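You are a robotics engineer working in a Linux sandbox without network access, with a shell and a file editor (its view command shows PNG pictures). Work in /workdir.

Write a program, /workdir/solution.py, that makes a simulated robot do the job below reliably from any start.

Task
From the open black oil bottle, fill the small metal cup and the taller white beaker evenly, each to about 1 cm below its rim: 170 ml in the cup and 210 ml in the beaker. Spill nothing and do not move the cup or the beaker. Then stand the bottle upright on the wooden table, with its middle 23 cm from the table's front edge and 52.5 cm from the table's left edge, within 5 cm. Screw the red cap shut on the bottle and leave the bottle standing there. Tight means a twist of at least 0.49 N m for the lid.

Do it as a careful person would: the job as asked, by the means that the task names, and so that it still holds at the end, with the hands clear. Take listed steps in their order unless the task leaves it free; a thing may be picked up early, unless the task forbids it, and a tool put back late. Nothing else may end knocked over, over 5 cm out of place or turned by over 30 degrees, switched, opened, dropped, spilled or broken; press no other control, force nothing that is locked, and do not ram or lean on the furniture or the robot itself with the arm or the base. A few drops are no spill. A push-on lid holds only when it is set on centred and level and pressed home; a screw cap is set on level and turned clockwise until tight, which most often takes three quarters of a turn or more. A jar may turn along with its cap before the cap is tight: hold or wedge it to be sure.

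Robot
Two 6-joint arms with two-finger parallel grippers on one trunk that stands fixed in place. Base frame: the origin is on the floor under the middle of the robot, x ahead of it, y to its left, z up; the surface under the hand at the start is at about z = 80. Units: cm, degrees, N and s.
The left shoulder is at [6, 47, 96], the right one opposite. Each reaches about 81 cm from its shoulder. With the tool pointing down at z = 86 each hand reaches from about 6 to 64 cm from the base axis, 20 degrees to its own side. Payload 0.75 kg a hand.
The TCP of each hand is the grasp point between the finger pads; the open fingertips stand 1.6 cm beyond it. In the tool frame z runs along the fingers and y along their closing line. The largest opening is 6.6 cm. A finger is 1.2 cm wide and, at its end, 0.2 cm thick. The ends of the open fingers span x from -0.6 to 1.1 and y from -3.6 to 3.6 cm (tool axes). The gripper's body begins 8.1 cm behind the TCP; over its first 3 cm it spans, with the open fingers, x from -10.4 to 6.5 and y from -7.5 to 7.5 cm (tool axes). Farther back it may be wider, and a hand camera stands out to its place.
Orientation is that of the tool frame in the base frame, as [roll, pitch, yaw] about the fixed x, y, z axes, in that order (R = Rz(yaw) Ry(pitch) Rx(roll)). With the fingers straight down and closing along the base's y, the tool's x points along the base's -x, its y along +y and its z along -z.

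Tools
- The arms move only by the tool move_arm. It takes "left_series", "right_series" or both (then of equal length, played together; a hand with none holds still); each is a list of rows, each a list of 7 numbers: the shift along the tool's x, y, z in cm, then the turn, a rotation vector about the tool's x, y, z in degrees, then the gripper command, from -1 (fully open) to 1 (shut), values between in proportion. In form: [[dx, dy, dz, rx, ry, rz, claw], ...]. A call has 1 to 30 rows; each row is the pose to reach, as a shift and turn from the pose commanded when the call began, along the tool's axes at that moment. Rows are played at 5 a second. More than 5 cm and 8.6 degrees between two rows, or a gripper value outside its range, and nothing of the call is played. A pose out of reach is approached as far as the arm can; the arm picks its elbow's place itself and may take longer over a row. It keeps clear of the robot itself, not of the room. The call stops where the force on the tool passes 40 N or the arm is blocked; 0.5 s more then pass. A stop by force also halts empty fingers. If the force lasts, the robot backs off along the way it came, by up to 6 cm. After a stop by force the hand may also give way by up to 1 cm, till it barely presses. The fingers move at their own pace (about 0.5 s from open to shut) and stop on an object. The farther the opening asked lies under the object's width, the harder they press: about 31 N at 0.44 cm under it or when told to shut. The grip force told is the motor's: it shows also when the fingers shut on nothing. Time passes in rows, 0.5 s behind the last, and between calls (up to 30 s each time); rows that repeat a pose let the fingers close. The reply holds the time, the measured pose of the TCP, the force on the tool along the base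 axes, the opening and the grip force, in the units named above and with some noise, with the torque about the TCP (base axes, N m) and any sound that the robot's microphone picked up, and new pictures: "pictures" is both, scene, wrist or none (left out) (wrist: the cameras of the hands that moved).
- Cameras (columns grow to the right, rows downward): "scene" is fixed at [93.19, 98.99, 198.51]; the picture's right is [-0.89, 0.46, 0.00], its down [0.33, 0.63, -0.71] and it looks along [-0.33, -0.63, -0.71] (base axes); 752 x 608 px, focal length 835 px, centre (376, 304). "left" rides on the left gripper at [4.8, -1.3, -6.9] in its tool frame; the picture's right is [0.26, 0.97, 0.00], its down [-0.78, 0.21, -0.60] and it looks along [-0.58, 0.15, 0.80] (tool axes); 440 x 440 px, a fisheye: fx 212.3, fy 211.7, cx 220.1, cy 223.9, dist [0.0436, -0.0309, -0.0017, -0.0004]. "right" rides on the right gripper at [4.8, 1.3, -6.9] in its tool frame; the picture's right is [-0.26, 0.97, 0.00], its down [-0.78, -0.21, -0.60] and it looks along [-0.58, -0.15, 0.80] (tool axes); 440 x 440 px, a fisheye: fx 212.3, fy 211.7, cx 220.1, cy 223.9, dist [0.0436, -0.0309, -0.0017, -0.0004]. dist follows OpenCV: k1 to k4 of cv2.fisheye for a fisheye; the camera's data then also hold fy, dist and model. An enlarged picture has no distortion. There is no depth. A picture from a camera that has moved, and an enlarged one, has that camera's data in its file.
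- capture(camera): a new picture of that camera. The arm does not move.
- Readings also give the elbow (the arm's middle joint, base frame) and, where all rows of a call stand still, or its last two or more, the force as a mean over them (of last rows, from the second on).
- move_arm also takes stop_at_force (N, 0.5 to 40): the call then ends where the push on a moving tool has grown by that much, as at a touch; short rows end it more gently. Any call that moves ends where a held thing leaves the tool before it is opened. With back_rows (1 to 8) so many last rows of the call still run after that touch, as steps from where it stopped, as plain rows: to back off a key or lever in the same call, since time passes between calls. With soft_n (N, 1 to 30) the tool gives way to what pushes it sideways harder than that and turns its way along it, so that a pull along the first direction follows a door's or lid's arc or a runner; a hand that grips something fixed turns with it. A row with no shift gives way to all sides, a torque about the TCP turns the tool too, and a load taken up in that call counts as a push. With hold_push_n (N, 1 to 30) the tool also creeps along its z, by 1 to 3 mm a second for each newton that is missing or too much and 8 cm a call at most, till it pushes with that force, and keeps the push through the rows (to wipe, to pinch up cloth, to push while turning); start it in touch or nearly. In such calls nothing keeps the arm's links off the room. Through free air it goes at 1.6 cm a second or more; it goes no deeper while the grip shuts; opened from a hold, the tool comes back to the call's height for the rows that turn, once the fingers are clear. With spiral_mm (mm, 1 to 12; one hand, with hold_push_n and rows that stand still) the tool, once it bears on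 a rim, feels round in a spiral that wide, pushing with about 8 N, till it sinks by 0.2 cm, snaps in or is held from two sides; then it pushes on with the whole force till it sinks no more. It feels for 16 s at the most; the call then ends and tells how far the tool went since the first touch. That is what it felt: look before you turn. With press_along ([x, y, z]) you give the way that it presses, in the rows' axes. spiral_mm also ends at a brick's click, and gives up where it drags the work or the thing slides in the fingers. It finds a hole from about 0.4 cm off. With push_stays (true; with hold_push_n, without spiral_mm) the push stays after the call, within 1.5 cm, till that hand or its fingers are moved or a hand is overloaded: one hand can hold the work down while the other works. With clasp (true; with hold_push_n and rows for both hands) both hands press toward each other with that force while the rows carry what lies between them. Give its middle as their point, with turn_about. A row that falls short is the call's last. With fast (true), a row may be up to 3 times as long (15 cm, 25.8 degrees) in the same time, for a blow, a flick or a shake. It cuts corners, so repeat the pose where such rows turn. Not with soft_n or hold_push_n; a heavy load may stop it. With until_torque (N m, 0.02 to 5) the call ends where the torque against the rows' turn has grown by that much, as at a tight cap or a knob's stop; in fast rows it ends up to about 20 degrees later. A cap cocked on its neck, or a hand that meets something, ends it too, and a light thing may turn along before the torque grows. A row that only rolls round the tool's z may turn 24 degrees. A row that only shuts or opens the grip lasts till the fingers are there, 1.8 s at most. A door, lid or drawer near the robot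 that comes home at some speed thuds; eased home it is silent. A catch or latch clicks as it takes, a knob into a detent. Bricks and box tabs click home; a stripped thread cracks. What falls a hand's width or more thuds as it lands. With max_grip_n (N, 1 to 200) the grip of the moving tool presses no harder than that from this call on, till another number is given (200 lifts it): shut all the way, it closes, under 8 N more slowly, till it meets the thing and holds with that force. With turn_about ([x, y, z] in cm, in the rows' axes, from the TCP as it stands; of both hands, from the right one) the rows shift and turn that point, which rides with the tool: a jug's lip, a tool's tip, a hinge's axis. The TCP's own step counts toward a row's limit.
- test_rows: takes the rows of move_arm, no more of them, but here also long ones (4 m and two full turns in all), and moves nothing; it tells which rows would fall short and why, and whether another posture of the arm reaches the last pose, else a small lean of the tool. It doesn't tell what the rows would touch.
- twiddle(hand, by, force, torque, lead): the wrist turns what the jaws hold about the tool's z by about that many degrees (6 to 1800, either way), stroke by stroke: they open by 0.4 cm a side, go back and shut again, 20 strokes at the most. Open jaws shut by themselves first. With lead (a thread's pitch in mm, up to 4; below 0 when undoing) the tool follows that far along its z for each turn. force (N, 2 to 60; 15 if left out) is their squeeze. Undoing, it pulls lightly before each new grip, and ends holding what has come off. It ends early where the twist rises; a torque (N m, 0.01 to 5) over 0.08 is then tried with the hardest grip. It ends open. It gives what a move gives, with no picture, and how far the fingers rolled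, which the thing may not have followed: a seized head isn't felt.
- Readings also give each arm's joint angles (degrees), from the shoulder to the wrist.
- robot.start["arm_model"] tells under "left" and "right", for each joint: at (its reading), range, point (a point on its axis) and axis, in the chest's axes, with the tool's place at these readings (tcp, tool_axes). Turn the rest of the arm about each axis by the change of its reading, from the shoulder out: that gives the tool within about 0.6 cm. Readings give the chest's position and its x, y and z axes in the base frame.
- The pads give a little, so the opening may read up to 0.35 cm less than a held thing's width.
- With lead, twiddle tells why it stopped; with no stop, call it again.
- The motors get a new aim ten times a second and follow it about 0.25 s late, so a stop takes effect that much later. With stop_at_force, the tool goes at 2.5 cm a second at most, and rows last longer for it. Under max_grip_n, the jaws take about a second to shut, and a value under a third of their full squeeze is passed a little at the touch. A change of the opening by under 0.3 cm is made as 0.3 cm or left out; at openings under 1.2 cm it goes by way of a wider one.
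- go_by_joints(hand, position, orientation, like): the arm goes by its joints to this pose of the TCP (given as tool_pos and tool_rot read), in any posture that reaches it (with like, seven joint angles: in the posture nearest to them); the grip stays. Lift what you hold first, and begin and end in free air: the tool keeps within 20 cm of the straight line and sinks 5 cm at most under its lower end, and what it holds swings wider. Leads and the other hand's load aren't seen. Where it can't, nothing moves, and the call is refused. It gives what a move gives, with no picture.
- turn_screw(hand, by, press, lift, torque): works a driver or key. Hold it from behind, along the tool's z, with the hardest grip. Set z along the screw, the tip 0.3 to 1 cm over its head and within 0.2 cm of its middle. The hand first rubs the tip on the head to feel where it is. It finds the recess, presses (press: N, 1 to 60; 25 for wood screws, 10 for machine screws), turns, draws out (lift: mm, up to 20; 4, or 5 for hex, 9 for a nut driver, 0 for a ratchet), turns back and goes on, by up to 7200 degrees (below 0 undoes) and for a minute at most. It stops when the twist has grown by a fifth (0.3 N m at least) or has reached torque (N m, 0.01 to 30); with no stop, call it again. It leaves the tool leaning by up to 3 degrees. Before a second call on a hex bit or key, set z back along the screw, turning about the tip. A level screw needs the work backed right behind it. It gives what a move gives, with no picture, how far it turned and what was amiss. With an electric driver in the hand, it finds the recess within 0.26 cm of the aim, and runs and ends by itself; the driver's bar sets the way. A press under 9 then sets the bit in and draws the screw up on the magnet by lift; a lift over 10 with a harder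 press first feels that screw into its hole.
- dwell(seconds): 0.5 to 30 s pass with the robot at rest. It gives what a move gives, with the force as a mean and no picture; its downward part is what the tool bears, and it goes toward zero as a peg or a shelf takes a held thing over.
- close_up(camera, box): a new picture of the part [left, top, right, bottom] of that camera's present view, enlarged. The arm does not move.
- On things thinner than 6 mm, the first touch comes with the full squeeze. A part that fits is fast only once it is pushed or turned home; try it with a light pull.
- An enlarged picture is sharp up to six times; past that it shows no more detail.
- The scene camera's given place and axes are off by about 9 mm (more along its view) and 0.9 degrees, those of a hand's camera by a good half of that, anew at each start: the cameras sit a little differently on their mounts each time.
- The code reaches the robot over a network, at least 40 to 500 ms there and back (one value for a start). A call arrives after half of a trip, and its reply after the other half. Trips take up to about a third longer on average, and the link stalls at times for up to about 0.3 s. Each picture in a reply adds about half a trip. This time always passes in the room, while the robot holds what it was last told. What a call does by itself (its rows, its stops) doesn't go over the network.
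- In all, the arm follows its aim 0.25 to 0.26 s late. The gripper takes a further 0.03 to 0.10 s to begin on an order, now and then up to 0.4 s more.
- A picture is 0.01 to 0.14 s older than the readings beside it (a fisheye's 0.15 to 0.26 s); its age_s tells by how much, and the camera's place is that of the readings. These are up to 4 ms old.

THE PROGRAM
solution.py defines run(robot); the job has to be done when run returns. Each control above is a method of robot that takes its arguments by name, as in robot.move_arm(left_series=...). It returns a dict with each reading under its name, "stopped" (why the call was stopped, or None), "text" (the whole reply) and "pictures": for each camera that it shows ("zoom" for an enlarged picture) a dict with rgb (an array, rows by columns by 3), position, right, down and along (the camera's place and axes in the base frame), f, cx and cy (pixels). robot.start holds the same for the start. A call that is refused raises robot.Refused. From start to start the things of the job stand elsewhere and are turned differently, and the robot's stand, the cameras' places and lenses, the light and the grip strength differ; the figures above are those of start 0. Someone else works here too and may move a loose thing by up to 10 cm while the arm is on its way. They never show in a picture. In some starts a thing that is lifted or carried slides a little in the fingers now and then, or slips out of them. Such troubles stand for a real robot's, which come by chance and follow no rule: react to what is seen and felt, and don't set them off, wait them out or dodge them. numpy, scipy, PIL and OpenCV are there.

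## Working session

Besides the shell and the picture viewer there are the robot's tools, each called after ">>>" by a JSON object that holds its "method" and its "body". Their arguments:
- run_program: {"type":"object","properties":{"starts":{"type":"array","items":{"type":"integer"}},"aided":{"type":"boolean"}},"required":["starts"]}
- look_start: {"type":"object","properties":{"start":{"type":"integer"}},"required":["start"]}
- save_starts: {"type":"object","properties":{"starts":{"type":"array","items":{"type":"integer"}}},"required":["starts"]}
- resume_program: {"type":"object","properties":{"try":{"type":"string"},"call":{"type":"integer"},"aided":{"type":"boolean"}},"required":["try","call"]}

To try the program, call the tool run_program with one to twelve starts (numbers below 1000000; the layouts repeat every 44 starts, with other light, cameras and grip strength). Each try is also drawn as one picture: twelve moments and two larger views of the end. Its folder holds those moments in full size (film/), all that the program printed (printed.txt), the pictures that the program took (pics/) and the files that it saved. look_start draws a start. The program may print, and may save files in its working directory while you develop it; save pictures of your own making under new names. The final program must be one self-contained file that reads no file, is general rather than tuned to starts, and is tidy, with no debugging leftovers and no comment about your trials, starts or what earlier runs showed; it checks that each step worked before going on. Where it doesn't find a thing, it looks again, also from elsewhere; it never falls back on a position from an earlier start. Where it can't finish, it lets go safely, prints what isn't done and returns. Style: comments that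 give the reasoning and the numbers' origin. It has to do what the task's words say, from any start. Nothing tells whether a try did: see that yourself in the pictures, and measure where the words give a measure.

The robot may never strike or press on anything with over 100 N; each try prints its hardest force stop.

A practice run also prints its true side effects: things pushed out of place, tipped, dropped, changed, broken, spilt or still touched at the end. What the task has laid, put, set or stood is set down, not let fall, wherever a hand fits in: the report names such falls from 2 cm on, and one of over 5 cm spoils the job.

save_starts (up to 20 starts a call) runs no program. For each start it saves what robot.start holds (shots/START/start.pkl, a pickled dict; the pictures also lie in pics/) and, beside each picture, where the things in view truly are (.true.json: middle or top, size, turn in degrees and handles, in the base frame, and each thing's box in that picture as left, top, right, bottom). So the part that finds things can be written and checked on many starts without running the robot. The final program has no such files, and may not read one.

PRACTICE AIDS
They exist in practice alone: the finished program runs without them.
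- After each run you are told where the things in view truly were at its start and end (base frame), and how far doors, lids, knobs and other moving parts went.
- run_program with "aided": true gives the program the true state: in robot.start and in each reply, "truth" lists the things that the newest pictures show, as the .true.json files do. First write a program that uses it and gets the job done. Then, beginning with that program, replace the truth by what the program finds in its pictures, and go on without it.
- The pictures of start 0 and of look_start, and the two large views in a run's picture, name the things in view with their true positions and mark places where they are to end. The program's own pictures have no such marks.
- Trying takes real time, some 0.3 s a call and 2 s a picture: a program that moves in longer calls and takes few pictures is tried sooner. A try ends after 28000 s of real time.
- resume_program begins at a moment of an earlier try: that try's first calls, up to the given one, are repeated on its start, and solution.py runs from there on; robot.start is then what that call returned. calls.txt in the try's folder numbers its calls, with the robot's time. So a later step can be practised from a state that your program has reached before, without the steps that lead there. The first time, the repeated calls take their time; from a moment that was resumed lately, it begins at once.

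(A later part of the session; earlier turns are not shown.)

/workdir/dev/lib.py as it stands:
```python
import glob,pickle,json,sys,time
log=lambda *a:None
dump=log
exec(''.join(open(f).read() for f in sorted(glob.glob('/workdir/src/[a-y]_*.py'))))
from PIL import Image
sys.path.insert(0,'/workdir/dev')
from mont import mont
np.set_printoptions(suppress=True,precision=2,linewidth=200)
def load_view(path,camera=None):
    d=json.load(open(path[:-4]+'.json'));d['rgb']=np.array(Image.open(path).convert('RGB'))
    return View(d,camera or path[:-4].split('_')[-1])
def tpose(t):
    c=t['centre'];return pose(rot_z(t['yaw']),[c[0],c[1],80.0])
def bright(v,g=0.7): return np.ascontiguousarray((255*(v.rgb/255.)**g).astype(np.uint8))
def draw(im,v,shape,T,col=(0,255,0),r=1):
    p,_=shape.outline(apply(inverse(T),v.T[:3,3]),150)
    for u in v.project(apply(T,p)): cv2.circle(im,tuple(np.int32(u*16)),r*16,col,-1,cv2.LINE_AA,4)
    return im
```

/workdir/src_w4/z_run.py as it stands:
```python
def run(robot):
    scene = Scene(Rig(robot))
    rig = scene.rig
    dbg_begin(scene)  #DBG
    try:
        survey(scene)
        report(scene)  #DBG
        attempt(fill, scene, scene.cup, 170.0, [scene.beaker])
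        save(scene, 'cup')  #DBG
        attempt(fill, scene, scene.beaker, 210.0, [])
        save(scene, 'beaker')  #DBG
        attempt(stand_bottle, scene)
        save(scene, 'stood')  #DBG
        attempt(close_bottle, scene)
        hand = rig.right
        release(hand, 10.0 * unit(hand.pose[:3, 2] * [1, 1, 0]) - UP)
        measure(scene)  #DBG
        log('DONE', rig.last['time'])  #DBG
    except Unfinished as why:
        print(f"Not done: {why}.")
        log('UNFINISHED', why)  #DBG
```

```bash
cd /workdir && cat src/m_pour.py src/n_cap.py src/z_run.py
```

```text
# ---------------------------------------------------------------------------------------------
# Pouring
# ---------------------------------------------------------------------------------------------

def far_wall(view, vessel):
    """The inner wall that faces the camera, unrolled: the rows' heights from the rim down, the
    colours, and which of them are in view."""
    eye, height = view.T[:3, 3] - vessel.place, vessel.shape.height
    z = np.arange(height - 0.2, 0.6, -0.03)
    around = np.array([heading(azimuth(-eye) + a) for a in range(-72, 73, 3)])
    points = vessel.radius(z)[:, None, None] * around + z[:, None, None] * UP
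    at_rim = points + (eye - points) * ((height - z) / (eye[2] - z))[:, None, None]
    uv = view.project(points + vessel.place)
    seen = view.usable(uv) & (np.linalg.norm(at_rim[..., :2], axis=2) < vessel.wide - 0.15)
    return z, sample(cv2.GaussianBlur(view.pixels, (0, 0), 0.8), uv), seen


def blueness(colours):
    return (colours[..., 2] + 2) / (colours[..., :2].mean(2) + 2)


def oil_level(z, colours, seen, dry):
    """The height of the oil on an unrolled wall, or 0 while none shows. dry is the dry wall's share
    of blue. At the oil's edge the brightness drops by 5 % or more from row to row, elsewhere on the
    wall by 2 % at most; and below the edge the oil takes out the blue, except where it mirrors a lamp."""
    wet = (blueness(colours) < 0.85 * dry) & seen
    drop = -ndimage.gaussian_filter1d(np.log(colours.mean(2) + 2), 2.0, axis=0, order=1, mode="nearest")
    whole = ndimage.minimum_filter1d(seen, 7, axis=0, mode="nearest")
    step = np.array([np.median(row[ok]) if ok.sum() > 4 else 0.0 for row, ok in zip(drop, whole)])
    for i in np.flatnonzero((step > 0.028) & (step == ndimage.maximum_filter1d(step, 15))):
        if wet[i:i + 50].sum() > 0.25 * seen[i:i + 50].sum():
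            DBG['step'] = step[i], step[:max(1, i - 12)].max(), wet[i:i + 50].sum() / seen[i:i + 50].sum()  #DBG
            return z[i]
    DBG['step'] = 0, step.max(), 0  #DBG
    # Without a clear edge, the level is what parts the wall best into dry above and wet below.
    below = np.cumsum((2 * wet.sum(1) - seen.sum(1))[::-1])[::-1]
    return z[below.argmax()] if below.max() > 100 else 0.0


class Gauge:
    """Watches a pour through the scene camera or the left hand's: the vessel, the bottle above
    it and the level, all in one enlarged picture."""

    def __init__(self, scene, vessel, hand):
        self.scene, self.vessel = scene, vessel
        self.whole = scene.view(hand)
        self.turn = 1.0 if hand else 0.15   # how far the camera may point otherwise than thought

    def read(self):
        """Returns the volume in the vessel (0 while none shows), and corrects the hand's grasp."""
        scene, vessel, hand = self.scene, self.vessel, self.scene.rig.right
        check_hold(hand)
        bottle = hand.pose @ hand.grasp
        shoulder = apply(bottle, box_ring(14.0, 5.8, 2.75, 1.9, 2))
        view = scene.rig.zoom(self.whole, np.concatenate([vessel.corners(), shoulder]), 0.05)
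        scene.hide_arms(view, vessel.top, loads=False)
        bare = view.copy()
        scene.hide_things(view, vessel, vessel.T)
        hide_shape(view, BOTTLE, bottle, 5)
        # The camera is turned to fit the vessel, so that bottle and vessel are right to each other.
        camera = Node(view.T, (0, 0, 0) + (self.turn,) * 3)
        sight = Sight(view, camera, vessel.shape, Node(vessel.T), 0.03)
        search([sight], [camera], 2, (9, 5, 5, 3, 3, 2), 300)
        refine([sight], [camera])
        if sight.match < 0.45 or sight.shown < 0.25:
            vessel.T = None
            raise Setback(f"the {vessel.name} is not to be seen under the bottle")
        bare.T = view.T
        scene.track(hand, bare, 0.7)
        hide_shape(view, BOTTLE, hand.pose @ hand.grasp, 4)
        z, colours, seen = far_wall(view, vessel)
        dump('wall', vessel.name, view.camera, z, colours, seen)  #DBG
        if seen[(z > z[0] - 2.0) & (z < z[0] - 0.5)].sum(1).min() < 7:
            raise Setback(f"the inside of the {vessel.name} is hidden")
        dry = vessel.dry.setdefault(view.camera, np.median(blueness(colours)[:20][seen[:20]]))
        level = oil_level(z, colours, seen, dry)
        DBG['g'] = f'v {sight.match:.2f} {sight.shown:.2f} b {DBG.get("track")} depth {vessel.shape.height - level:.2f}'  #DBG
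        return vessel.volume(level) if level else 0.0


def tilt_of(hand):
    return angle_between((hand.pose @ hand.grasp)[:3, 2], UP)


def tilt_to(hand, pour, end, spin):
    """Turns the bottle about its lip to a tilt. Returns why the arm stopped, or None."""
    start = tilt_of(hand)
    tilts = np.linspace(start, end, 2 + int(abs(end - start) / 2.5))[1:]
    bottles = [pour.bottle(t, np.interp(t, Pour.TILTS, pour.heights)) for t in tilts]
    path = hand.kin.follow(hand.joints, [B @ inverse(hand.grasp) for B in bottles])
    return hand.drive(path or [pour.posture(t) for t in tilts], spin=spin)


def approach(scene, vessel):
    """Brings the upright bottle over a vessel. Returns the pour and the gauge that watches it."""
    rig = scene.rig
    # A pour that the scene camera can watch saves bringing the left hand, and is worth 0.5 more.
    options = sorted(pours(scene, vessel, rig.right.grasp), key=lambda o: -o[0] - 0.5 * (o[2] >= 0.45))
    log('pours', vessel.name, [(round(g, 2), p.way, p.side, round(s, 2), round(p.heights[17], 1), round(p.strain, 2)) for g, p, s in options[:4]])  #DBG
    space = Space(scene, rig.right, BODY_WIDTH, (scene.bottle, rig.right.grasp))
    for grade, pour, seen in options[:10]:
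        if seen >= 0.45:
            plain = [p for g, p, s in options if s >= 0.45 and grade - 0.3 < g <= grade][:6]
            park(scene, rig.left)
            return plain[travel(scene, rig.right, [p.path[0] for p in plain])], Gauge(scene, vessel, None)
        swept = np.concatenate([space.balls(q) for q in pour.path[::3]])
        posts = [(ease + 2.0 * shown, q) for ease, q in lookouts(scene, rig.left, vessel.top, swept)
                 if (shown := pour.seen_from((rig.left.kin.chain(q)[2] @ rig.left.mount)[:3, 3], space)) >= 0.45]
        log('posts', [round(p[0], 2) for p in posts])  #DBG
        if posts:
            park(scene, rig.left)
            travel(scene, rig.right, [pour.path[0]])
            travel(scene, rig.left, [q for _, q in sorted(posts, key=lambda p: -p[0])[:4]])
            scene.fix(rig.left)
            return pour, Gauge(scene, vessel, rig.left)
    raise Unfinished(f"there is no way to pour into the {vessel.name} and see its level")


# Measured by pouring with a steady tilt: each degree brings some 38 ml more above the lip, and
# E ml above the lip run out at E * E / 770 ml/s.
ML_PER_DEGREE, OUTFLOW = 38.0, 770.0


def run_in(scene, pour, gauge, volume):
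    """Yields the tilts to go to, from one at which nothing flows, until the vessel is about to hold volume."""
    hand, history, tilt = scene.rig.right, [], scene.dry_tilt
    while tilt < Pour.TILTS[-1]:
        yield tilt
        now = gauge.read()
        history.append((scene.rig.last["time"], now))
        shown = [h for h in history[-3:] if h[1] > 0]
        cycle = history[-1][0] - history[-2][0] if len(history) > 1 else 2.5
        flow = max(0.0, np.polyfit(*zip(*shown), 1)[0]) if len(shown) > 1 else 0.0
        log(f'  tilt {tilt:.2f}/{angle_between((hand.pose @ hand.grasp)[:3, 2], UP):.2f} V {now:.0f} Q {flow:.1f}', DBG['g'], lip_error(scene, pour))  #DBG
        # What is on its way, and what runs until the bottle is back, makes some 1.5 s of flow.
        if now + flow * (1.5 + 0.5 * cycle) >= volume - 1.0:
            scene.dry_tilt = max(scene.dry_tilt, tilt - 3.0)
            return
        step = 0.2 * cycle      # while nothing shows: the flow then never passes 8 ml/s
        if len(shown) > 1:
            wanted = np.clip((volume - now) / (4.0 + 2.0 * cycle), 1.5, 6.0)
            more = math.sqrt(wanted * OUTFLOW) - math.sqrt(flow * OUTFLOW)
            step = np.clip((0.5 * more + flow * cycle) / ML_PER_DEGREE, -0.5, step)
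        tilt += step
    raise Unfinished("the bottle is empty")


def fill(scene, vessel, later):
    """Fills a vessel to within 6 ml of what it should hold; later are the vessels still to come."""
    hand, bottle = scene.rig.right, scene.bottle
    hold_bottle(scene, [vessel] + later)
    locate(scene, [scene.cup, scene.beaker])
    pour, gauge = approach(scene, vessel)

    def turn(to, spin):
        if stopped := tilt_to(hand, pour, to, spin):
            raise Setback(f"the right arm stopped: {stopped}")

    try:
        # Before the bottle comes close to the vessel, both are checked once more.
        turn(45.0, 18.0)
        watch(scene)
        check_grasp(scene, hand)
        turn(scene.dry_tilt - 4.0, 18.0)
        for _ in range(4):
            for to in run_in(scene, pour, gauge, vessel.wanted):
                turn(to, 8.0)
            turn(tilt_of(hand) - 7.0, 25.0)
            scene.rig.call("dwell", seconds=2.5)    # the stream ends, the last drops fall
            now = gauge.read()
            log('settled', vessel.name, round(now, 1), DBG['g'])  #DBG
            hand.load = bottle.weight = bottle.weight - OIL_DENSITY * (now - vessel.filled)
            vessel.filled = now
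            if now > vessel.wanted - 6.0:
                break
    finally:
        # Whatever has happened, the stream must end while the lip is still over the vessel.
        if hand.held and tilt_of(hand) > scene.dry_tilt - 2.0:
            tilt_to(hand, pour, scene.dry_tilt - 6.0, 25.0)
            scene.rig.call("dwell", seconds=2.5)
        for spin in (20.0, 10.0, 10.0, 10.0):
            if not hand.held or not tilt_to(hand, pour, 0.0, spin):
                break


# ---------------------------------------------------------------------------------------------
# Standing the bottle and screwing the cap on
# ---------------------------------------------------------------------------------------------

def fetch_cap(scene):
    """Gets the cap into the left hand, at a pitch with which it can then be screwed on."""
    rig, cap = scene.rig, scene.cap
    check_hold(rig.left)
    if rig.left.held:
        return
    locate(scene, [cap])
    ways = {pitch: reachable(scene, rig.left, cap, cap.T, cap_grasps(pitch), NOBODY)
            for pitch in CAP_PITCHES}
    pitches = sorted((p for p in CAP_PITCHES if ways[p]), key=lambda p: ways[p][0][0] < 0.3)
    if rig.right.touching:      # the bottle stands already
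        pitches = [p for p in pitches if len(best_stroke(scene, scene.neck, p, rig.right.balls())) > 4]
    else:
        pitches = [stand.pitch for _, stand in stands(scene, rig.right.grasp, pitches)]
    if not pitches:
        raise Unfinished("the left hand can't both take the cap and screw it on")
    ways = reachable(scene, rig.left, cap, cap.T, cap_grasps(pitches[0]))
    if not ways or ways[0][0] < 0.3 and not rig.right.touching:
        park(scene, rig.right)
        ways = reachable(scene, rig.left, cap, cap.T, cap_grasps(pitches[0]))
    log('cap', pitches[0], [round(w[0], 2) for w in ways[:4]])  #DBG
    take(scene, rig.left, cap, ways[:6])


def cap_pitch(hand):
    return angle_between(inverse(hand.grasp)[:3, 2], UP) - 90.0


def stand_bottle(scene):
    """Stands the bottle at its goal, with the right hand keeping hold of it. The cap is picked up
    before, while nothing stands in the left hand's way."""
    rig, hand, bottle = scene.rig, scene.rig.right, scene.bottle
    hold_bottle(scene, [])
    fetch_cap(scene)
    park(scene, rig.left)
    options = [stand for _, stand in stands(scene, hand.grasp, [cap_pitch(rig.left)])[:6]]
    if not options:
        raise Unfinished("there is no way to stand the bottle and reach its neck")
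    stand = options[travel(scene, hand, [stand.path[0] for stand in options])]
    log('stand', (stand.T[:3, 3] - scene.goal).round(1), azimuth(stand.T[:3, 0]))  #DBG
    go_along(hand, between(hand.joints, stand.path[1]), speed=8.0)
    watch(scene)
    check_grasp(scene, hand)
    set_down(scene, hand, stand.T)
    # Let go, it stands flat on its bottom; taken again, it stays so.
    hand.grip(SHUT, 4)
    st(hand, 'regrip', bottle)  #DBG
    if abs(hand.opening - BODY_WIDTH) > 0.45:
        release(hand)
        bottle.T = None
        raise Setback("the bottle is not between the fingers")
    hand.held, hand.grasp = bottle, inverse(hand.pose) @ stand.T


def sight_mouth(scene):
    """The middle of the bottle's mouth by the left hand's camera, which in the same picture also
    corrects how the cap lies in the fingers."""
    rig, hand = scene.rig, scene.rig.left
    mouth = pose(None, scene.neck + BOTTLE.height * UP)
    whole = scene.view(hand)
    points = np.concatenate([scene.cap.corners(hand.pose @ hand.grasp), apply(mouth, circle(0.0, 2.6, 8))])
    view = rig.zoom(whole, points, 0.1)
    hide_fingers(view, hand.pose, hand.opening)
    scene.track(hand, view)
    hide_shape(view, CAP, hand.pose @ hand.grasp, 4)
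    node = Node(mouth, (0.6, 0.6, 0.4, 0.5, 0.5, 0))
    seen = Sight(view, Node(view.T), MOUTH, node, 0.01)
    search([seen], [node], 3, (9, 9, 5, 5, 3, 3, 2, 2), 800)
    refine([seen], [node])
    log('mouth', round(seen.match, 2), round(seen.shown, 2), (node.T - mouth)[:3, 3].round(2), 'cap', DBG['track'])  #DBG
    if seen.match < 0.5 or seen.shown < 0.5:
        raise Setback("the left hand doesn't see the bottle's mouth")
    return node.T[:3, 3]


def seat_cap(scene, stroke):
    """Sets the cap level on the neck, at the start of the stroke."""
    hand = scene.rig.left
    start = hand.kin.chain(stroke[0])[2]

    def level_cap(point):
        """The hand's pose with the cap level and the middle of its lower edge at a point."""
        tool = inverse(hand.grasp)
        return pose(rot_z(azimuth(start[:3, 2]) - azimuth(tool[:3, 2])), point) @ tool

    above = hand.kin.follow(stroke[0], line(start, level_cap(scene.neck + (NECK_TOP + 2.5) * UP)))
    travel(scene, hand, above[-1:] if above else [])
    scene.fix(hand)
    # The cap drops on from 0.15 cm off at most. If it misses twice, the places around are tried.
    for miss in [np.zeros(3)] * 2 + [0.2 * heading(a) for a in (0, 120, 240, 60, 180, 300)]:
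        check_hold(hand)
        for _ in range(3):
            rim = level_cap(sight_mouth(scene) + miss + (NECK_TOP - BOTTLE.height) * UP)
            over, close = shifted(rim, 1.3 * UP), shifted(rim, 0.35 * UP)
            d, a = gap(hand.pose, over)
            hand.settle(over, 0.1)
            if d < 1.0 and a < 3.0:
                break
        for height in (0.95, 0.65):     # short steps in free air teach the joints' friction on the way down
            hand.move(shifted(rim, height * UP), speed=2.0)
        hand.settle(close, 0.06, 5)
        st(hand, f'close {(hand.pose - close)[:3, 3].round(2)}', scene.cap)  #DBG
        sunk = hand.lower(close, 2.4, 0.6)
        st(hand, f'sunk {sunk:.2f} {(hand.pose - close)[:2, 3].round(2)}', scene.cap)  #DBG
        if sunk > 0.35 + 0.65 * (NECK_TOP - SEATED):
            return
        hand.move(over, speed=3.0)
        hand.touching = False
    raise Setback("the cap doesn't go onto the neck")


def screw_cap(scene, stroke, fresh):
    """Turns the cap clockwise, stroke by stroke, until it is tight; fresh if it was only just set on.
    The twist is felt by the arm that holds the bottle, as that one stands still. The fingers slip at
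    0.7 to 0.85 N m, well over the 0.49 asked, so a twist that lasts for 55 degrees means tight."""
    hand, holder = scene.rig.left, scene.rig.right
    span, total, strained = 7.5 * (len(stroke) - 1), 0.0, 0.0
    axis, start = (hand.pose @ hand.grasp)[:3, 3], hand.pose

    def turn(a, b, down, spin):
        angles = np.linspace(a, b, 2 + int(abs(b - a) / 2.5))[1:]
        poses = [shifted(turned(start, -angle * UP, axis), -down * UP) for angle in angles]
        path = hand.kin.follow(hand.joints, poses)
        if path is None or hand.drive(path, spin=spin):
            raise Setback("the left arm can't follow the cap round")

    while total < 900.0:
        free = holder.reading("torque")[2]
        steps = np.linspace(0.0, span, 1 + math.ceil(span / 15.0))
        for a, b in zip(steps, steps[1:]):
            turn(a, b, 0.7, 20.0)
            total += b - a
            twist = free - holder.reading("torque")[2]
            strained = max(0.0, strained + (b - a) * (1 if twist > 0.35 else -1 if a else 0))
            DBG.setdefault('tw', []).append(f'{total:.0f}:{twist:.2f}/{hand.reading("torque")[2]}')  #DBG
            if twist > 0.9 or strained >= 55.0:
                st(hand, ' '.join(DBG.pop('tw')), scene.cap)  #DBG
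                if fresh and total <= span + 0.1:   # the thread takes three quarters of a turn
                    turn(b, 0.0, 0.0, 20.0)
                    turn(0.0, 0.0, -3.0, 20.0)
                    hand.touching = False
                    raise Setback("the cap sits cocked on the neck")
                return
        st(hand, ' '.join(DBG.pop('tw')), scene.cap)  #DBG
        hand.grip(-0.8, 2)
        turn(span, 0.0, 0.1, 35.0)
        hand.settle(start, 0.15)
        hand.grip(SHUT, 3)
        if abs(hand.opening - CAP_WIDTH) > 0.45:
            raise Setback("the cap is not between the fingers")
        start[2, 3] = min(start[2, 3], max(hand.pose[2, 3], start[2, 3] - 0.1))
    raise Setback("the cap turns without getting tight")


def close_bottle(scene):
    """Screws the cap on, whether it lies on the table, is in the hand or sits loose on the neck."""
    hand, cap, right = scene.rig.left, scene.cap, scene.rig.right
    holder = body_balls(right.kin, right.joints, BODY_WIDTH)
    check_hold(hand)
    if not hand.held:
        locate(scene, [cap])
    if fresh := hand.held or not scene.capped:
        fetch_cap(scene)
    strokes = {pitch: best_stroke(scene, scene.neck, pitch, holder)
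               for pitch in ([cap_pitch(hand)] if fresh else CAP_PITCHES)}
    pitch, stroke = max(strokes.items(), key=lambda item: len(item[1]))
    log('stroke', len(stroke), pitch)  #DBG
    if len(stroke) < 4:
        raise Unfinished("the left hand has no room to turn the cap")
    try:
        if fresh:
            seat_cap(scene, stroke)
        else:
            grasp = Grasp(azimuth(hand.kin.chain(stroke[0])[2][:3, 2]), pitch, CAP_HOLD, CAP_WIDTH)
            take(scene, hand, cap, reachable(scene, hand, cap, cap.T, [grasp], holder), lift=False)
            hand.touching = True
        screw_cap(scene, stroke, fresh)
    finally:
        if hand.touching:
            cap.T, scene.cap_tried = pose(None, scene.neck + SEATED * UP), True
            release(hand, 3.0 * hand.pose[:3, 2] - 3.0 * UP)


# ---------------------------------------------------------------------------------------------
# The job
# ---------------------------------------------------------------------------------------------

def free_hand(scene, hand):
    """Sets down or lets go of what a hand holds, and takes the hand out of the way."""
    check_hold(hand)
    if hand.held and not hand.touching:
        put_down(scene, hand, scene.goal if hand.held is scene.bottle else hand.held.place)
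    elif hand.touching or hand.claw != OPEN:
        release(hand)
    park(scene, hand)


def faults(scene):
    """What the last readings of the levels and a last look at the table show to be amiss."""
    scene.update()
    found = [f"the {vessel.name} holds about {vessel.filled:.0f} ml instead of {vessel.wanted:.0f}"
             for vessel in (scene.cup, scene.beaker) if abs(vessel.filled - vessel.wanted) > 15.0]
    if scene.bottle not in scene.standing() or np.linalg.norm(scene.bottle.place - scene.goal) > 5.0:
        found.append("the bottle is not seen standing at its place")
    if not scene.capped:
        found.append("the cap is not seen on the bottle")
    return found


def run(robot):
    scene, undone = Scene(Rig(robot)), []
    dbg_begin(scene)  #DBG
    try:
        survey(scene)
        report(scene)  #DBG
        attempt(locate, scene, [scene.cup, scene.beaker])
        first, second = pouring_order(scene)
        attempt(fill, scene, first, [second])
        save(scene, 'first')  #DBG
        attempt(fill, scene, second, [])
        save(scene, 'second')  #DBG
        attempt(stand_bottle, scene)
        save(scene, 'stood')  #DBG
        attempt(close_bottle, scene)
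    except (Unfinished, robot.Refused) as why:
        undone.append(f"{why}; the job ended there")
        log('UNFINISHED', why)  #DBG
    if scene.table is not None:
        for hand in (scene.rig.left, scene.rig.right):      # the right one steadies the bottle to the last
            try:
                attempt(free_hand, scene, hand)
            except (Unfinished, robot.Refused) as why:
                undone.append(f"the {hand.side} hand is not clear: {why}")
        undone += faults(scene)
        measure(scene)  #DBG
    for fault in undone:
        print(f"Not done: {fault}.")
    if not undone:
        print("Cup and beaker are filled, and the bottle stands at its place with the cap tight.")
    log('END', undone)  #DBG
```

```bash
cd /workdir && cat src/d_shape.py src/e_fit.py src/f_things.py
```

```text
# ---------------------------------------------------------------------------------------------
# Shapes, and how their outlines are found in a picture
# ---------------------------------------------------------------------------------------------

GREY = np.array([[1, 1, 1]]) / 3.0
COLOUR = np.array([[1 / 3, 1 / 3, 1 / 3], [0.9, 0.0, -0.9]])
WOOD = np.array([[-1.0, 0.0, 1.0]])             # grows from the orange table to anything else
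REDNESS = np.array([[-0.55, 1.0, -0.15]])       # grows from the red cap to anything else


def box_ring(z, a, b, r, n=10):
    """Rectangle of half sides a and b with corners of radius r, at height z."""
    t = np.linspace(0.0, np.pi / 2, n)
    quarter = np.stack([a - r + r * np.cos(t), b - r + r * np.sin(t), np.full(n, z)], 1)
    return np.concatenate([quarter, quarter[::-1] * [-1, 1, 1], quarter * [-1, -1, 1],
                           quarter[::-1] * [1, -1, 1]])


def circle(z, r, n=72):
    t = np.linspace(0.0, 2 * np.pi, n, endpoint=False)
    return np.stack([r * np.cos(t), r * np.sin(t), np.full(n, z)], 1)


class Shape:
    """A solid through level rings, origin under its middle. channels are the colour mixes in
    which its edge shows; with one mix only, that must grow from the inside to the outside."""

    def __init__(self, rings, channels, rim=None):
        self.rings, self.channels, self.rim = rings, channels, rim
        self.points = np.concatenate(rings)
        self.low, self.high = self.points.min(0), self.points.max(0)
        self.middle = (self.low + self.high) / 2
        self.height = self.high[2]
        self.size = np.linalg.norm(self.high - self.low)

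    def outline(self, eye, count=150):
        """Points of the outline as seen from eye (own frame) and the outward direction at each."""
        ahead = unit(self.middle - eye)
        side = unit(np.cross(ahead, [0.02, 0.01, 1.0]))
        axes = np.array([side, np.cross(ahead, side), ahead]).T

        def flat(p):
            q = (p - eye) @ axes
            return q[:, :2] / np.maximum(q[:, 2:], 0.3)

        every = flat(self.points)
        corner, scale = every.min(0), 380.0 / np.ptp(every, axis=0).max()
        mask = np.zeros((400, 400), np.uint8)
        points, outward, probes = [], [], []
        spacing = cv2.arcLength(cv2.convexHull(every.astype(np.float32)), True) / count
        for lower, upper in zip(self.rings, self.rings[1:]):
            p = np.concatenate([lower, upper])
            p = p[cv2.convexHull(flat(p).astype(np.float32), returnPoints=False)[:, 0]]
            uv = flat(p)
            cv2.fillConvexPoly(mask, np.int32(((uv - corner) * scale + 10) * 16), 1, shift=4)
            along = np.roll(p, -1, 0) - p
            length = np.linalg.norm(np.roll(uv, -1, 0) - uv, axis=1)
            ends = np.cumsum(length)
            s = np.arange(spacing / 2, ends[-1], spacing)
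            k = np.searchsorted(ends, s)
            on = p[k] + along[k] * (1 - (ends[k] - s) / length[k])[:, None]
            out = unit(np.cross(along[k], on - eye))
            out *= np.sign(((on - p.mean(0)) * out).sum(1))[:, None]
            probe = flat(on) * scale + 2.2 * unit(flat(on + 0.01 * out) - flat(on))
            points.append(on), outward.append(out), probes.append(probe - corner * scale + 10)
        points, outward = np.concatenate(points), np.concatenate(outward)
        u, v = np.clip(np.rint(np.concatenate(probes)).astype(int), 0, 399).T
        free = mask[v, u] == 0
        points, outward = points[free], outward[free]
        if self.rim and eye[2] > self.height + 0.2 * np.linalg.norm(eye[:2]):
            # The inner edge of a rim lies inside the outline but shows as well.
            if self.high[0] - self.rim < 0.15:      # so thin that its outer edge is not told apart
                low = points[:, 2] < self.height - 1e-6
                points, outward = points[low], outward[low]
            ring = circle(self.height, self.rim, count // 2)
            out = unit(np.cross(np.cross(UP, ring), ring - eye))
            out *= np.sign((out[:, :2] * ring[:, :2]).sum(1))[:, None]
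            points, outward = np.concatenate([points, ring]), np.concatenate([outward, out])
        return points, outward


class Segments:
    """Straight edges, each (from, to, a point on its inner side); used like a Shape."""

    def __init__(self, edges, channels):
        self.edges, self.channels = np.array(edges, float), channels
        self.middle = np.zeros(3)

    def visible(self, eye):
        return self.edges

    def outline(self, eye, count=150):
        edges = self.visible(eye)
        lengths = np.linalg.norm(edges[:, 1] - edges[:, 0], axis=1)
        points, outward = [], []
        for (a, b, inner), share in zip(edges, lengths / lengths.sum()):
            on = a + np.linspace(0.06, 0.94, max(5, round(count * share)))[:, None] * (b - a)
            out = unit(np.cross(b - a, on - eye))
            points.append(on), outward.append(out * np.sign(((on - inner) * out).sum(1))[:, None])
        return np.concatenate(points), np.concatenate(outward)


class Slab(Segments):
    """A table top, origin in the middle of its upper face."""

    def __init__(self, depth, width, thickness, channels):
        self.half, self.thickness = np.array([depth, width]) / 2, thickness
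        c = [np.array([x * depth / 2, y * width / 2, 0.0]) for x, y in ((1, 1), (-1, 1), (-1, -1), (1, -1))]
        super().__init__([(c[i], c[(i + 1) % 4], np.zeros(3)) for i in range(4)], channels)

    def visible(self, eye):
        # Where the eye is beyond a side, that side shows, and the outline is its lower edge.
        edges = self.edges.copy()
        for edge in edges:
            middle = (edge[0] + edge[1]) / 2
            if (eye - middle) @ middle > 0:
                edge[:2, 2] = -self.thickness
        return edges


def sample(image, uv):
    uv = uv.astype(np.float32)
    flat = uv.reshape(-1, uv.shape[-2], 2)
    out = cv2.remap(image, flat[..., 0], flat[..., 1], cv2.INTER_LINEAR, borderMode=cv2.BORDER_REPLICATE)
    return out.reshape(uv.shape[:-1] + image.shape[2:])


def edge_profiles(view, uv, normal, reach, channels, blur=1.0):
    """Edge strength at whole pixel steps from -reach to reach along each normal."""
    pad = int(3 * blur) + 1
    steps = np.arange(-reach - pad, reach + pad + 1.0)
    across = np.stack([-normal[:, 1], normal[:, 0]], 1)
    grid = uv[:, None] + steps[None, :, None] * normal[:, None]
    strip = sum(sample(view.pixels, grid + k * blur * across[:, None]) for k in (-2, -1, 0, 1, 2)) / 5
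    slope = ndimage.gaussian_filter1d(strip @ channels.T, blur, axis=1, order=1)[:, pad:-pad]
    strength = np.maximum(slope[..., 0], 0) if len(channels) == 1 else np.linalg.norm(slope, axis=2)
    return strength * blur * view.usable(grid[:, pad:-pad])


def find_edges(view, shape, T, reach, count=150):
    """For a shape at pose T: its outline's points in view (own frame), the edge found near each in
    the picture (NaN for none), the outline's normal there, and the share of it that is in view."""
    points, outward = shape.outline(apply(inverse(T), view.T[:3, 3]), count)
    uv = view.project(apply(T, points))
    normal = unit(view.project(apply(T, points + 0.01 * outward)) - uv)
    seen = view.usable(uv)
    if seen.sum() < 8:
        return points[:0], uv[:0], normal[:0], 0.0
    points, uv, normal = points[seen], uv[seen], normal[seen]
    reach = int(math.ceil(reach)) + 1
    strength = edge_profiles(view, uv, normal, reach, shape.channels)
    # Of the local peaks take the strongest, with a leaning toward the expected place.
    inner = strength[:, 1:-1]
    peak = (inner >= strength[:, :-2]) & (inner > strength[:, 2:]) & (inner > view.grain)
    offsets = np.arange(-reach + 1.0, reach)
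    k = np.argmax(peak * np.sqrt(inner) * np.exp(-0.7 * (offsets / reach) ** 2), 1)
    rows = np.arange(len(k))
    a, b, c = (strength[rows, k + i] for i in range(3))
    shift = offsets[k] + 0.5 * (a - c) / np.minimum(a - 2 * b + c, -1e-6)
    return points, uv + np.where(peak[rows, k], shift, np.nan)[:, None] * normal, normal, seen.mean()


# ---------------------------------------------------------------------------------------------
# Fitting poses of cameras and things to the edges in pictures
# ---------------------------------------------------------------------------------------------

class Node:
    """A pose to be fitted. spread holds how far it may be off at first (one sigma): three shifts
    and three turns about the pivot, along axes (the base's by default). Zero keeps it fixed."""

    def __init__(self, T, spread=(0.0,) * 6, pivot=(0.0, 0.0, 0.0), axes=None):
        self.prior, self.spread = T.copy(), np.array(spread, float)
        self.pivot = apply(T, pivot)
        self.axes = np.eye(3) if axes is None else axes
        self.x = np.zeros(6)            # the offset from the prior, in sigmas

    @property
    def T(self):
        d = self.x * self.spread
        return shifted(turned(self.prior, self.axes @ d[3:], self.pivot), self.axes @ d[:3])

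    def motion(self, points):
        """How base-frame points that ride on this pose move with x: (points, 3, 6)."""
        arm = points - self.pivot - self.axes @ (self.x * self.spread)[:3]
        turn = np.radians(np.cross(self.axes.T[None], arm[:, None])).transpose(0, 2, 1)
        return np.concatenate([np.broadcast_to(self.axes, turn.shape), turn], 2) * self.spread


class Sight:
    """One shape in one picture. After a fit, match is the share of its outline in view that lies
    on an edge, and shown the share that is in view."""

    def __init__(self, view, camera, shape, thing, slack=0.03, count=150):
        self.view, self.camera, self.shape, self.thing = view, camera, shape, thing
        self.slack, self.count = slack, count       # slack: how true the shape is, cm
        self.match = self.shown = 0.0

    def slopes(self, points, nodes):
        """Pixels of the points (own frame), and how they move with the nodes' x."""
        self.view.T = self.camera.T
        world = apply(self.thing.T, points)
        uv = self.view.project(world)
        lens = np.stack([self.view.project(world + 0.01 * e) - uv for e in np.eye(3)], 2) / 0.01
        J = np.zeros((len(uv), 2, 6 * len(nodes)))
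        for i, node in enumerate(nodes):
            sign = (node is self.thing) - (node is self.camera)
            if sign:
                J[:, :, 6 * i:6 * i + 6] = sign * lens @ node.motion(world)
        return uv, J, np.linalg.norm(lens, axis=2).mean(1)

    def outline(self, count):
        self.view.T = self.camera.T
        T = self.thing.T
        points, outward = self.shape.outline(apply(inverse(T), self.view.T[:3, 3]), count)
        uv = self.view.project(apply(T, points))
        return points, unit(self.view.project(apply(T, points + 0.01 * outward)) - uv)


BINS = 16


def edge_maps(view, channels, shrink, spread):
    """For each of 16 edge directions, a map of 0 to 1 of such edges within spread pixels."""
    key = (channels.tobytes(), shrink)
    if key not in view.maps:
        small = cv2.resize(view.pixels, None, fx=1 / shrink, fy=1 / shrink, interpolation=cv2.INTER_AREA)
        small = cv2.GaussianBlur(small, (0, 0), 0.8) @ channels.T.astype(np.float32)
        gy, gx = np.gradient(small, axis=(0, 1))
        total = (gx * gx + gy * gy).sum(2) + 1e-3
        hidden = cv2.resize(view.hidden, small.shape[1::-1], interpolation=cv2.INTER_NEAREST) > 0
        maps = []
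        for a in np.arange(BINS) * 2 * math.pi / BINS:
            g = gx * math.cos(a) + gy * math.sin(a)
            g = (np.maximum(g, 0) ** 2 if len(channels) == 1 else g * g).sum(2)
            m = g / (g + 25.0) * (g / total) ** 2       # half at 5 grey levels a pixel
            m[hidden] = 0.25
            maps.append(m)
        view.maps[key] = {0: np.array(maps)}
    levels = view.maps[key]
    if spread not in levels:
        disc = cv2.getStructuringElement(cv2.MORPH_ELLIPSE, (spread | 1, spread | 1))
        levels[spread] = np.array([cv2.GaussianBlur(cv2.dilate(m, disc), (0, 0), 0.5 * spread)
                                   for m in levels[0]])
    return levels[spread]


def edge_score(view, channels, uv, normal, shrink, spread):
    """Mean of the edge maps at outlines uv (..., points, 2) with those normals."""
    maps = edge_maps(view, channels, shrink, spread)
    k = np.rint(np.arctan2(normal[..., 1], normal[..., 0]) * BINS / (2 * math.pi)).astype(int) % BINS
    u, v = (np.floor((uv[..., i] + 0.5) / shrink).astype(int) for i in (0, 1))
    h, w = maps.shape[1:]
    inside = (u >= 0) & (u < w) & (v >= 0) & (v < h)
    return np.where(inside, maps[k, np.clip(v, 0, h - 1), np.clip(u, 0, w - 1)], 0.25).mean(-1)


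def search(sights, nodes, shrink=1, spreads=(9, 9, 5, 5, 3, 3, 2, 2), tries=1500):
    """Coarse fit: draws poses from the priors and narrows in on those whose outlines meet edges."""
    rng = np.random.default_rng(0)
    free = np.concatenate([n.spread > 0 for n in nodes])
    mean, cov = np.concatenate([n.x for n in nodes]), np.diag(free * 1.3)
    for spread in spreads:
        here = np.concatenate([n.x for n in nodes])
        x = mean + rng.multivariate_normal(np.zeros(len(mean)), cov, tries, method="eigh") * free
        score = -0.002 * (x * x).sum(1)
        for s in sights:
            points, normal = s.outline(s.count // 2)
            uv, J, _ = s.slopes(points, nodes)
            moved = uv + ((x - here) @ J.reshape(-1, len(here)).T).reshape(tries, -1, 2)
            score += edge_score(s.view, s.shape.channels, moved, normal, shrink, spread)
        best = x[np.argsort(-score)[:tries // 25]]
        mean, cov = best[:len(best) // 2].mean(0), 1.5 * np.cov(best.T)
        for i, node in enumerate(nodes):
            node.x = mean[6 * i:6 * i + 6].copy()


def refine(sights, nodes, reaches=(4.0, 2.5, 1.5, 1.0)):
    """Fine fit by robust least squares. A reach counts in tolerances: 1 px plus the shape's slack.
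    Returns the covariance of the nodes' x."""
    for reach in reaches:
        rows, misses, scales, weights = [], [], [], []
        for s in sights:
            s.view.T = s.camera.T
            ppcm = s.view.f[0] / np.linalg.norm(apply(s.thing.T, s.shape.middle) - s.view.T[:3, 3])
            points, edge, normal, s.shown = find_edges(
                s.view, s.shape, s.thing.T, 1.5 * reach * (1.0 + s.slack * ppcm), s.count)
            found = np.isfinite(edge[:, 0])
            s.match = 0.0
            if found.sum() < 6:
                continue
            uv, J, scale = s.slopes(points[found], nodes)
            tolerance = 1.0 + s.slack * scale
            miss = ((edge[found] - uv) * normal[found]).sum(1) / tolerance
            s.match = (np.abs(miss) < 1.0).sum() / len(found)
            rows.append(np.einsum("ni,nij->nj", normal[found], J) / tolerance[:, None])
            misses.append(miss), scales.append(np.full(len(miss), 0.5 * reach))
            # Neighbours on an outline share their errors: it counts as some 25 points of 0.5 tolerance.
            weights.append(np.full(len(miss), 100.0 / s.count))
        here = np.concatenate([n.x for n in nodes])
        H = np.eye(len(here))
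        if not rows:
            break
        J, miss, scale, weight = map(np.concatenate, (rows, misses, scales, weights))
        step = np.zeros(len(here))
        for _ in range(6):
            w = weight / (1 + ((miss - J @ step) / scale) ** 2) ** 2
            H = J.T @ (J * w[:, None]) + np.eye(len(here))
            step = np.linalg.solve(H, J.T @ (w * miss) - here)
        for i, node in enumerate(nodes):
            node.x = node.x + step[6 * i:6 * i + 6]
    for s in sights:
        s.view.T = s.camera.T
    return np.linalg.inv(H)


# ---------------------------------------------------------------------------------------------
# The things of the job. Their measures were taken from enlarged pictures from many sides.
# ---------------------------------------------------------------------------------------------

TABLE_Z = 80.0
TABLE_DEPTH, TABLE_WIDTH = 60.0, 105.0
TABLE = Slab(TABLE_DEPTH - 0.3, TABLE_WIDTH - 0.35, 3.95, WOOD)     # its edges are rounded
CUP = Shape([circle(0.0, 2.78), circle(7.5, 3.28)], COLOUR, rim=3.15)
BEAKER = Shape([circle(0.0, 3.0), circle(9.0, 3.39)], COLOUR, rim=3.19)
CAP = Shape([circle(0.0, 1.96), circle(1.8, 1.93), circle(2.15, 1.84)], REDNESS)
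BOTTLE = Shape([box_ring(*row) for row in (
    (0.0, 5.2, 2.15, 1.4), (0.3, 5.65, 2.65, 2.0), (1.0, 5.83, 2.72, 1.8), (15.0, 5.8, 2.75, 1.95),
    (15.7, 5.5, 2.66, 2.0), (16.4, 4.9, 2.2, 1.35), (17.1, 4.16, 1.95, 1.3), (17.8, 3.4, 2.1, 1.5),
    (18.5, 2.7, 2.25, 1.95), (19.1, 2.1, 2.05, 1.9), (19.6, 1.67, 1.67, 1.67),
    (21.04, 1.67, 1.67, 1.67))], GREY)

MOUTH = Shape([circle(-0.02, 1.66), circle(0.0, 1.66)], GREY)      # the bottle's black opening

FULL_WEIGHT = 0.6       # kg, by the sag of the arm that holds the bottle
OIL_DENSITY = 0.00087   # kg per ml

# The neck ends 1.25 cm above its dark wall: there the cap bears, and there the oil begins to fall.
NECK_TOP = 22.3
SEATED = 20.75          # height of the cap's lower edge on the bottle, before it is turned
BOTTLE_BOXES = np.array([[5.83, 2.75, 15.7], [4.9, 2.4, 17.2], [3.4, 2.2, 19.2], [1.7, 1.7, NECK_TOP]])
BOTTLE_BALLS = np.array(
    [[x, 0, z, 2.85] for x in (-3, 0, 3) for z in (2.9, 5.9, 8.9, 11.9, 14.2)]
    + [[0, 0, 17.0, 2.4], [0, 0, 19.2, 1.8]]
    + [[*p, 0.0] for p in (*circle(NECK_TOP, 1.67, 8), *box_ring(0.0, 5.6, 2.55, 1.8, 2))])
CAP_BALLS = np.array([[*p, 0.0] for p in circle(0.0, 1.96, 8)] + [[0, 0, 1.1, 1.1]])

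# One finger as the hand's camera sees it (tool axes, y from its pad): the two corners of the tip,
# and points far back on the inner and the outer ridge.
FINGER = np.array([[0.86, 0.05, 1.71], [-0.13, 0.0, 1.57], [-2.71, 0.72, -5.64], [2.13, 2.93, -4.68]])
# The bulge of its root, which hides more of the picture.
FINGER_ROOT = np.array([[x, y, z] for x, z in ((1.9, -3.6), (2.8, -4.6), (2.9, -6.0), (2.0, -8.5),
                                                (-2.7, -6.3), (-2.2, -8.5)) for y in (0.7, 3.0)])


def finger_edges(opening):
    edges = []
    for side in (1, -1):
        a, b, c, d = (FINGER + [0, opening / 2, 0]) * [1, side, 1]
        inner = (a + b + c + d) / 4
        edges += [(a, b, inner), (b, c, inner), (a, d, inner)]
    return Segments(edges, GREY)


def hide_solid(view, points, grow=3):
    """Marks what a convex solid (base-frame corners) covers in a picture."""
    i, j = np.triu_indices(len(points), 1)
    t = np.linspace(0.0, 1.0, 7)[:, None, None]
    cloud = (points[i] * (1 - t) + points[j] * t).reshape(-1, 3)
    ahead = unit(cloud - view.T[:3, 3]) @ view.T[:3, 2] > 0.2
    if ahead.sum() > 2:
        hull = cv2.convexHull(np.clip(view.project(cloud[ahead]), -3000, 3000).astype(np.int32))
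        cv2.fillConvexPoly(view.hidden, hull, 1)
        cv2.polylines(view.hidden, [hull], True, 1, 2 * grow + 1)
        view.maps.clear()


def hide_shape(view, shape, T, grow=2):
    for rings in zip(shape.rings, shape.rings[1:]):
        points = apply(T, np.concatenate(rings))
        if (unit(points - view.T[:3, 3]) @ view.T[:3, 2]).max() > 0.3:
            hull = cv2.convexHull(np.clip(view.project(points), -3000, 3000).astype(np.int32))
            cv2.fillConvexPoly(view.hidden, hull, 1)
            cv2.polylines(view.hidden, [hull], True, 1, 2 * grow + 1)
    view.maps.clear()


def hide_fingers(view, tool, opening):
    for side in (1, -1):
        for part in (np.concatenate([FINGER, FINGER[3:] * [1, 0.25, 1]]), FINGER_ROOT):
            hide_solid(view, apply(tool, (part + [0, opening / 2, 0]) * [1, side, 1]))
```

```bash
cd /workdir && cat dev/ed.py dev/fake.py dev/t_pour.py; ls runs | tail -20; cut -c1-260 runs/034_start39/log.txt | tail -60
```

```text
def sub(path, old, new, count=1):
    path='/workdir/src/'+path
    s=open(path).read()
    assert s.count(old)>=1, (path, old[:60])
    if count==1: assert s.count(old)==1, (path, old[:60], s.count(old))
    open(path,'w').write(s.replace(old,new))
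def span(path, first, until, new):
    path='/workdir/src/'+path
    s=open(path).read()
    a=s.index(first); b=s.index(until,a) if until else len(s)
    open(path,'w').write(s[:a]+new+s[b:])
exec(open('/workdir/dev/lib.py').read())
def layouts():
    L={}
    for i in list(range(48))+[88,89]:
        for c in ['left','right','scene']:
            for t in json.load(open(f'/workdir/shots/{i}/pics/000_{c}.true.json'))['things']: L.setdefault(i%44,{})[t['name']]=t
    return L
LAY=layouts()
class R: pass
def put(h,q):
    full=np.zeros(7);full[JOINTS]=q;T=h.kin.chain(q)[2]
    h.rig.last.update({h.side+'_joint angles':full,h.side+'_tool_pos':T[:3,3],h.side+'_tool_rot':Rotation.from_matrix(T[:3,:3]).as_euler('xyz',degrees=True)})
def fake(i):
    r=R();r.start=pickle.load(open(f'/workdir/shots/{i}/start.pkl','rb'));rig=Rig(r);sc=Scene(rig);L=LAY[i%44]
    sc.camera=View(r.start['pictures']['scene'],'scene').T
    sc.table=pose(None,L['long wooden table']['top'] if 'long wooden table' in L else [50,7.5,80])
    for t,n in zip(sc.things,('motor oil bottle','oil cup','coolant beaker','lid')): t.T=tpose(L[n]) if n in L else None
    return rig,sc
exec(open('/workdir/dev/fake.py').read())
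import warnings;warnings.simplefilter('ignore')
PARK=np.array([-10,-35,115,0,90,0.])
for i in eval(sys.argv[1]):
    rig,sc=fake(i);t0=time.time();put(rig.left,PARK)
    order=pouring_order(sc); out=f'{i:2d} {order[0].name:6s}'
    for h in BODY_HOLDS:
        g=inverse(body_grasps([h])[0].tool); out+=' |'
        for k,v in enumerate(order):
            o=pours(sc,v,g,k*order[0].wanted)
            pl=[x for x in o if x[2]>=0.45]
            out+=f' {o[0][0]:5.2f}/{o[0][1].strain:.2f}/{o[0][2]:.1f}' + ('' if pl and pl[0] is o[0] else f'({pl[0][0]:.2f}/{pl[0][1].strain:.2f})' if pl else '(-)') if o else '       -      '
    print(out,f'[{time.time()-t0:.0f}]',flush=True)
023_start0
024_start0
025_start0
026_start1
026_start2
026_start3
026_start4
027_start1
028_start1
029_start1
030_start1
031_start1
032_start2
032_start4
033_start2
033_start4
034_start20
034_start27
034_start32
034_start39
[193 291]   tilt 93.41/93.13 V 93 Q 0.7 v 0.71 0.83 b 0.95 0.58 [-0.1 -0.1 -0.4  0.2] depth 3.56 [-0.6 -0.1  2.6] 93
[195 294]   tilt 93.91/94.04 V 91 Q 0.0 v 0.70 0.83 b 0.94 0.57 [-0.  -0.1 -0.4  0.2] depth 3.62 [-0.7  0.   2.5] 94
[197 296]   tilt 94.37/94.44 V 93 Q 0.0 v 0.70 0.83 b 0.97 0.57 [-0.  -0.1 -0.4  0.1] depth 3.56 [-0.7  0.   2.6] 95
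[199 299]   tilt 94.85/94.74 V 91 Q 0.0 v 0.70 0.83 b 0.97 0.57 [-0.  -0.  -0.4  0.2] depth 3.62 [-0.7  0.   2.5] 95
[201 301]   tilt 95.35/95.14 V 91 Q 0.0 v 0.72 0.83 b 0.97 0.57 [-0.  -0.  -0.4  0.2] depth 3.62 [-0.8 -0.   2.7] 95
[203 303]   tilt 95.81/95.94 V 180 Q 19.2 v 0.72 0.83 b 0.94 0.56 [-0.  -0.1 -0.4  0.4] depth 0.53 [-0.8  0.1  2.3] 96
[206 309] settled cup 95.4 v 0.73 0.83 b 0.94 0.62 [-0.2 -0.2 -0.5  0.4] depth 3.47
[209 321] saved second 209
[210 321] cap 55.0 [0.93, 0.93, 0.92, 0.92]
[210 321] travel left 0 11 [  31.   44.   61.   34.   86. -110.]
[217 331] sight cap 1.0 1.0 [ 0.1  -0.07] 0.0
[221 341] at l tcp [38.94  8.64 82.41] op 6.59 0.0 [40.8, 8.0, 81.1] 90.0 0 False 
[222 343] shut l tcp [38.93  8.6  82.43] op 3.85 33.2 [40.8, 7.9, 81.2] 90.0 0 False 
[223 346] lifted l tcp [38.87  8.69 84.2 ] op 3.85 32.9 [40.8, 8.0, 83.0] 90.0 0 True 
[223 346] travel left 0 25 [ -5. -14.  86.   0.  73.   0.]
[226 356] travel right 0 15 [ 53.  17. 112.  12. -41.  -9.]
[232 367] stand [0. 0. 0.] 45.0
[236 371] track 0.98 0.79 [-0.   0.   0.1  1. ]
[243 388] down 1.12 r tcp [40.05 -2.99 92.9 ] op 5.7 32.3 [42.7, -2.5, 91.3] 45.0 2 True 
[246 392] regrip r tcp [40.08 -2.94 93.05] op 5.7 32.8 [43.0, -2.3, 91.2] 44.0 0 False 
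[247 393] saved stood 247
[247 393] stroke 11 55.03880042890577
[247 393] travel left 0 27 [ 61.  48.  18. -24.  88.  40.]
[253 403] mouth 1.0 1.0 [-0.15  0.26  0.22] cap 1.00 0.71 [-0.1  0.   0.  -0.5]
[258 412] mouth 0.99 0.71 [-0.16  0.21  0.12] cap 1.00 0.73 [-0.   0.  -0.1 -0.1]
[268 430] close [0.04 0.06 0.1 ] l tcp [ 40.21  -1.91 105.18] op 3.85 32.7 [43.0, -2.3, 104.0] -150.0 0 True 
[275 444] sunk 2.04 [0.06 0.  ] l tcp [ 40.22  -1.96 103.04] op 3.85 32.5 [43.0, -2.3, 101.9] -150.0 0 True 
[280 458] 15:0.02/-0.03 30:0.08/0.07 45:0.08/0.12 60:0.03/0.07 75:0.02/0.04 l tcp [ 40.48  -1.52 103.12] op 3.85 32.9 [42.8, -2.2, 101.8] 135.0 0 True 
[291 486] 90:0.06/0.07 105:-0.03/0.1 120:0.05/0.08 135:0.07/0.22 150:-0.06/0.16 l tcp [ 40.5   -1.66 103.64] op 3.85 33.1 [42.8, -2.2, 101.7] 60.0 1 True 
[302 514] 165:0.03/0.02 180:0.01/-0.03 195:0.05/0.07 210:0.06/0.18 225:-0.02/0.18 l tcp [ 40.54  -1.61 103.34] op 3.81 32.8 [42.8, -2.2, 101.6] -15.0 0 True 
[313 542] 240:0.05/-0.06 255:0.33/0.53 270:0.78/0.8 285:0.65/0.72 300:0.88/1.18 l tcp [ 40.86  -1.47 103.44] op 3.81 32.9 [43.1, -2.4, 101.6] -60.0 0 True 
[324 571]    TEXT move_arm stopped in row 9 (left hand): the held thing left the tool; the commanded pose is now the measured one []
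[328 578] SETBACK close_bottle the left arm can't follow the cap round
[329 578] stroke 13 45.0
[329 578] travel left 0 16 [ 68.  37.  39. -39.  80.  59.]
[335 587] sight cap 0.97 0.69 [-0.35 -0.03] 0.0
[339 598] at l tcp [ 41.06  -3.49 103.04] op 6.59 0.0 [43.9, -3.9, 101.8] -60.0 4 False 
[340 600] shut l tcp [ 41.04  -3.48 103.06] op 3.89 33.1 [43.9, -3.8, 101.8] -60.0 4 False 
[340 600] lifted l tcp [ 41.04  -3.48 103.06] op 3.89 33.1 [43.9, -3.8, 101.8] -60.0 4 False 
[344 612] 315:0.27/0.56 330:0.26/0.42 345:0.44/0.53 360:0.10/0.29 15:0.77/0.71 30:0.40/0.65 45:0.61/0.64 60:0.55/0.67 l tcp [ 41.54  -3.2  103.  ] op 3.51 27.8 [43.4, -2.7, 101.6] -61.0 0 True 
[346 614]    TRUTH moved lid [43.4, -2.7, 101.6] [44.0, -3.2, 101.6] -62.0 2 [array([41., -4., 93.]), array([ 42.,  -3., 103.])]
[347 618] travel left 0 22 [ -5. -14.  86.   0.  88.   0.]
[351 628]    TRUTH moved lid [44.1, -3.3, 101.6] [44.8, -4.1, 101.7] -63.0 4 [array([42., -4., 93.]), array([ 37.,  51., 117.])]
[353 634]    TRUTH moved bottle [44.3, -3.6, 91.2] [43.2, -4.0, 91.1] 63.0 0 [array([ 35., -11.,  94.]), array([ 37.,  51., 117.])]
[353 634]    TRUTH moved lid [44.6, -4.0, 101.6] [43.2, -4.0, 101.6] -40.0 0 [array([ 35., -11.,  94.]), array([ 37.,  51., 117.])]
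[353 634] travel right 0 37 [ 20. -14.  86.   0.  88.   0.]
[356 641]    TEXT move_arm None ["right hand out of reach, approached as far as the arm can: row 11 (row 11: the arm can't take that pose from this posture; short by 0.9 cm and 5.0 degrees)"]
[356 641] SETBACK free_hand the right arm doesn't get where it should go
[356 641] travel right 0 19 [ 20. -14.  86.   0.  88.   0.]
[357 648] SETBACK free_hand the right arm doesn't get where it should go
[357 648] travel right 0 19 [ 20. -14.  86.   0.  88.   0.]
[358 654] SETBACK free_hand the right arm doesn't get where it should go
[358 654] travel right 0 19 [ 20. -14.  86.   0.  88.   0.]
[359 661] SETBACK free_hand the right arm doesn't get where it should go
[359 661] travel right 0 19 [ 20. -14.  86.   0.  88.   0.]
[360 667] SETBACK free_hand the right arm doesn't get where it should go
[360 667] travel right 0 19 [ 20. -14.  86.   0.  88.   0.]
[361 674] SETBACK free_hand the right arm doesn't get where it should go
[366 674] MEASURE cup depth 0.44 V 182 (match 0.85 seen 1.00) beaker depth 1.37 V 206 (match 0.83 seen 1.00)
[366 674] END ["the right hand is not clear: the right arm doesn't get where it should go", 'the cup holds about 95 ml instead of 170']
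```

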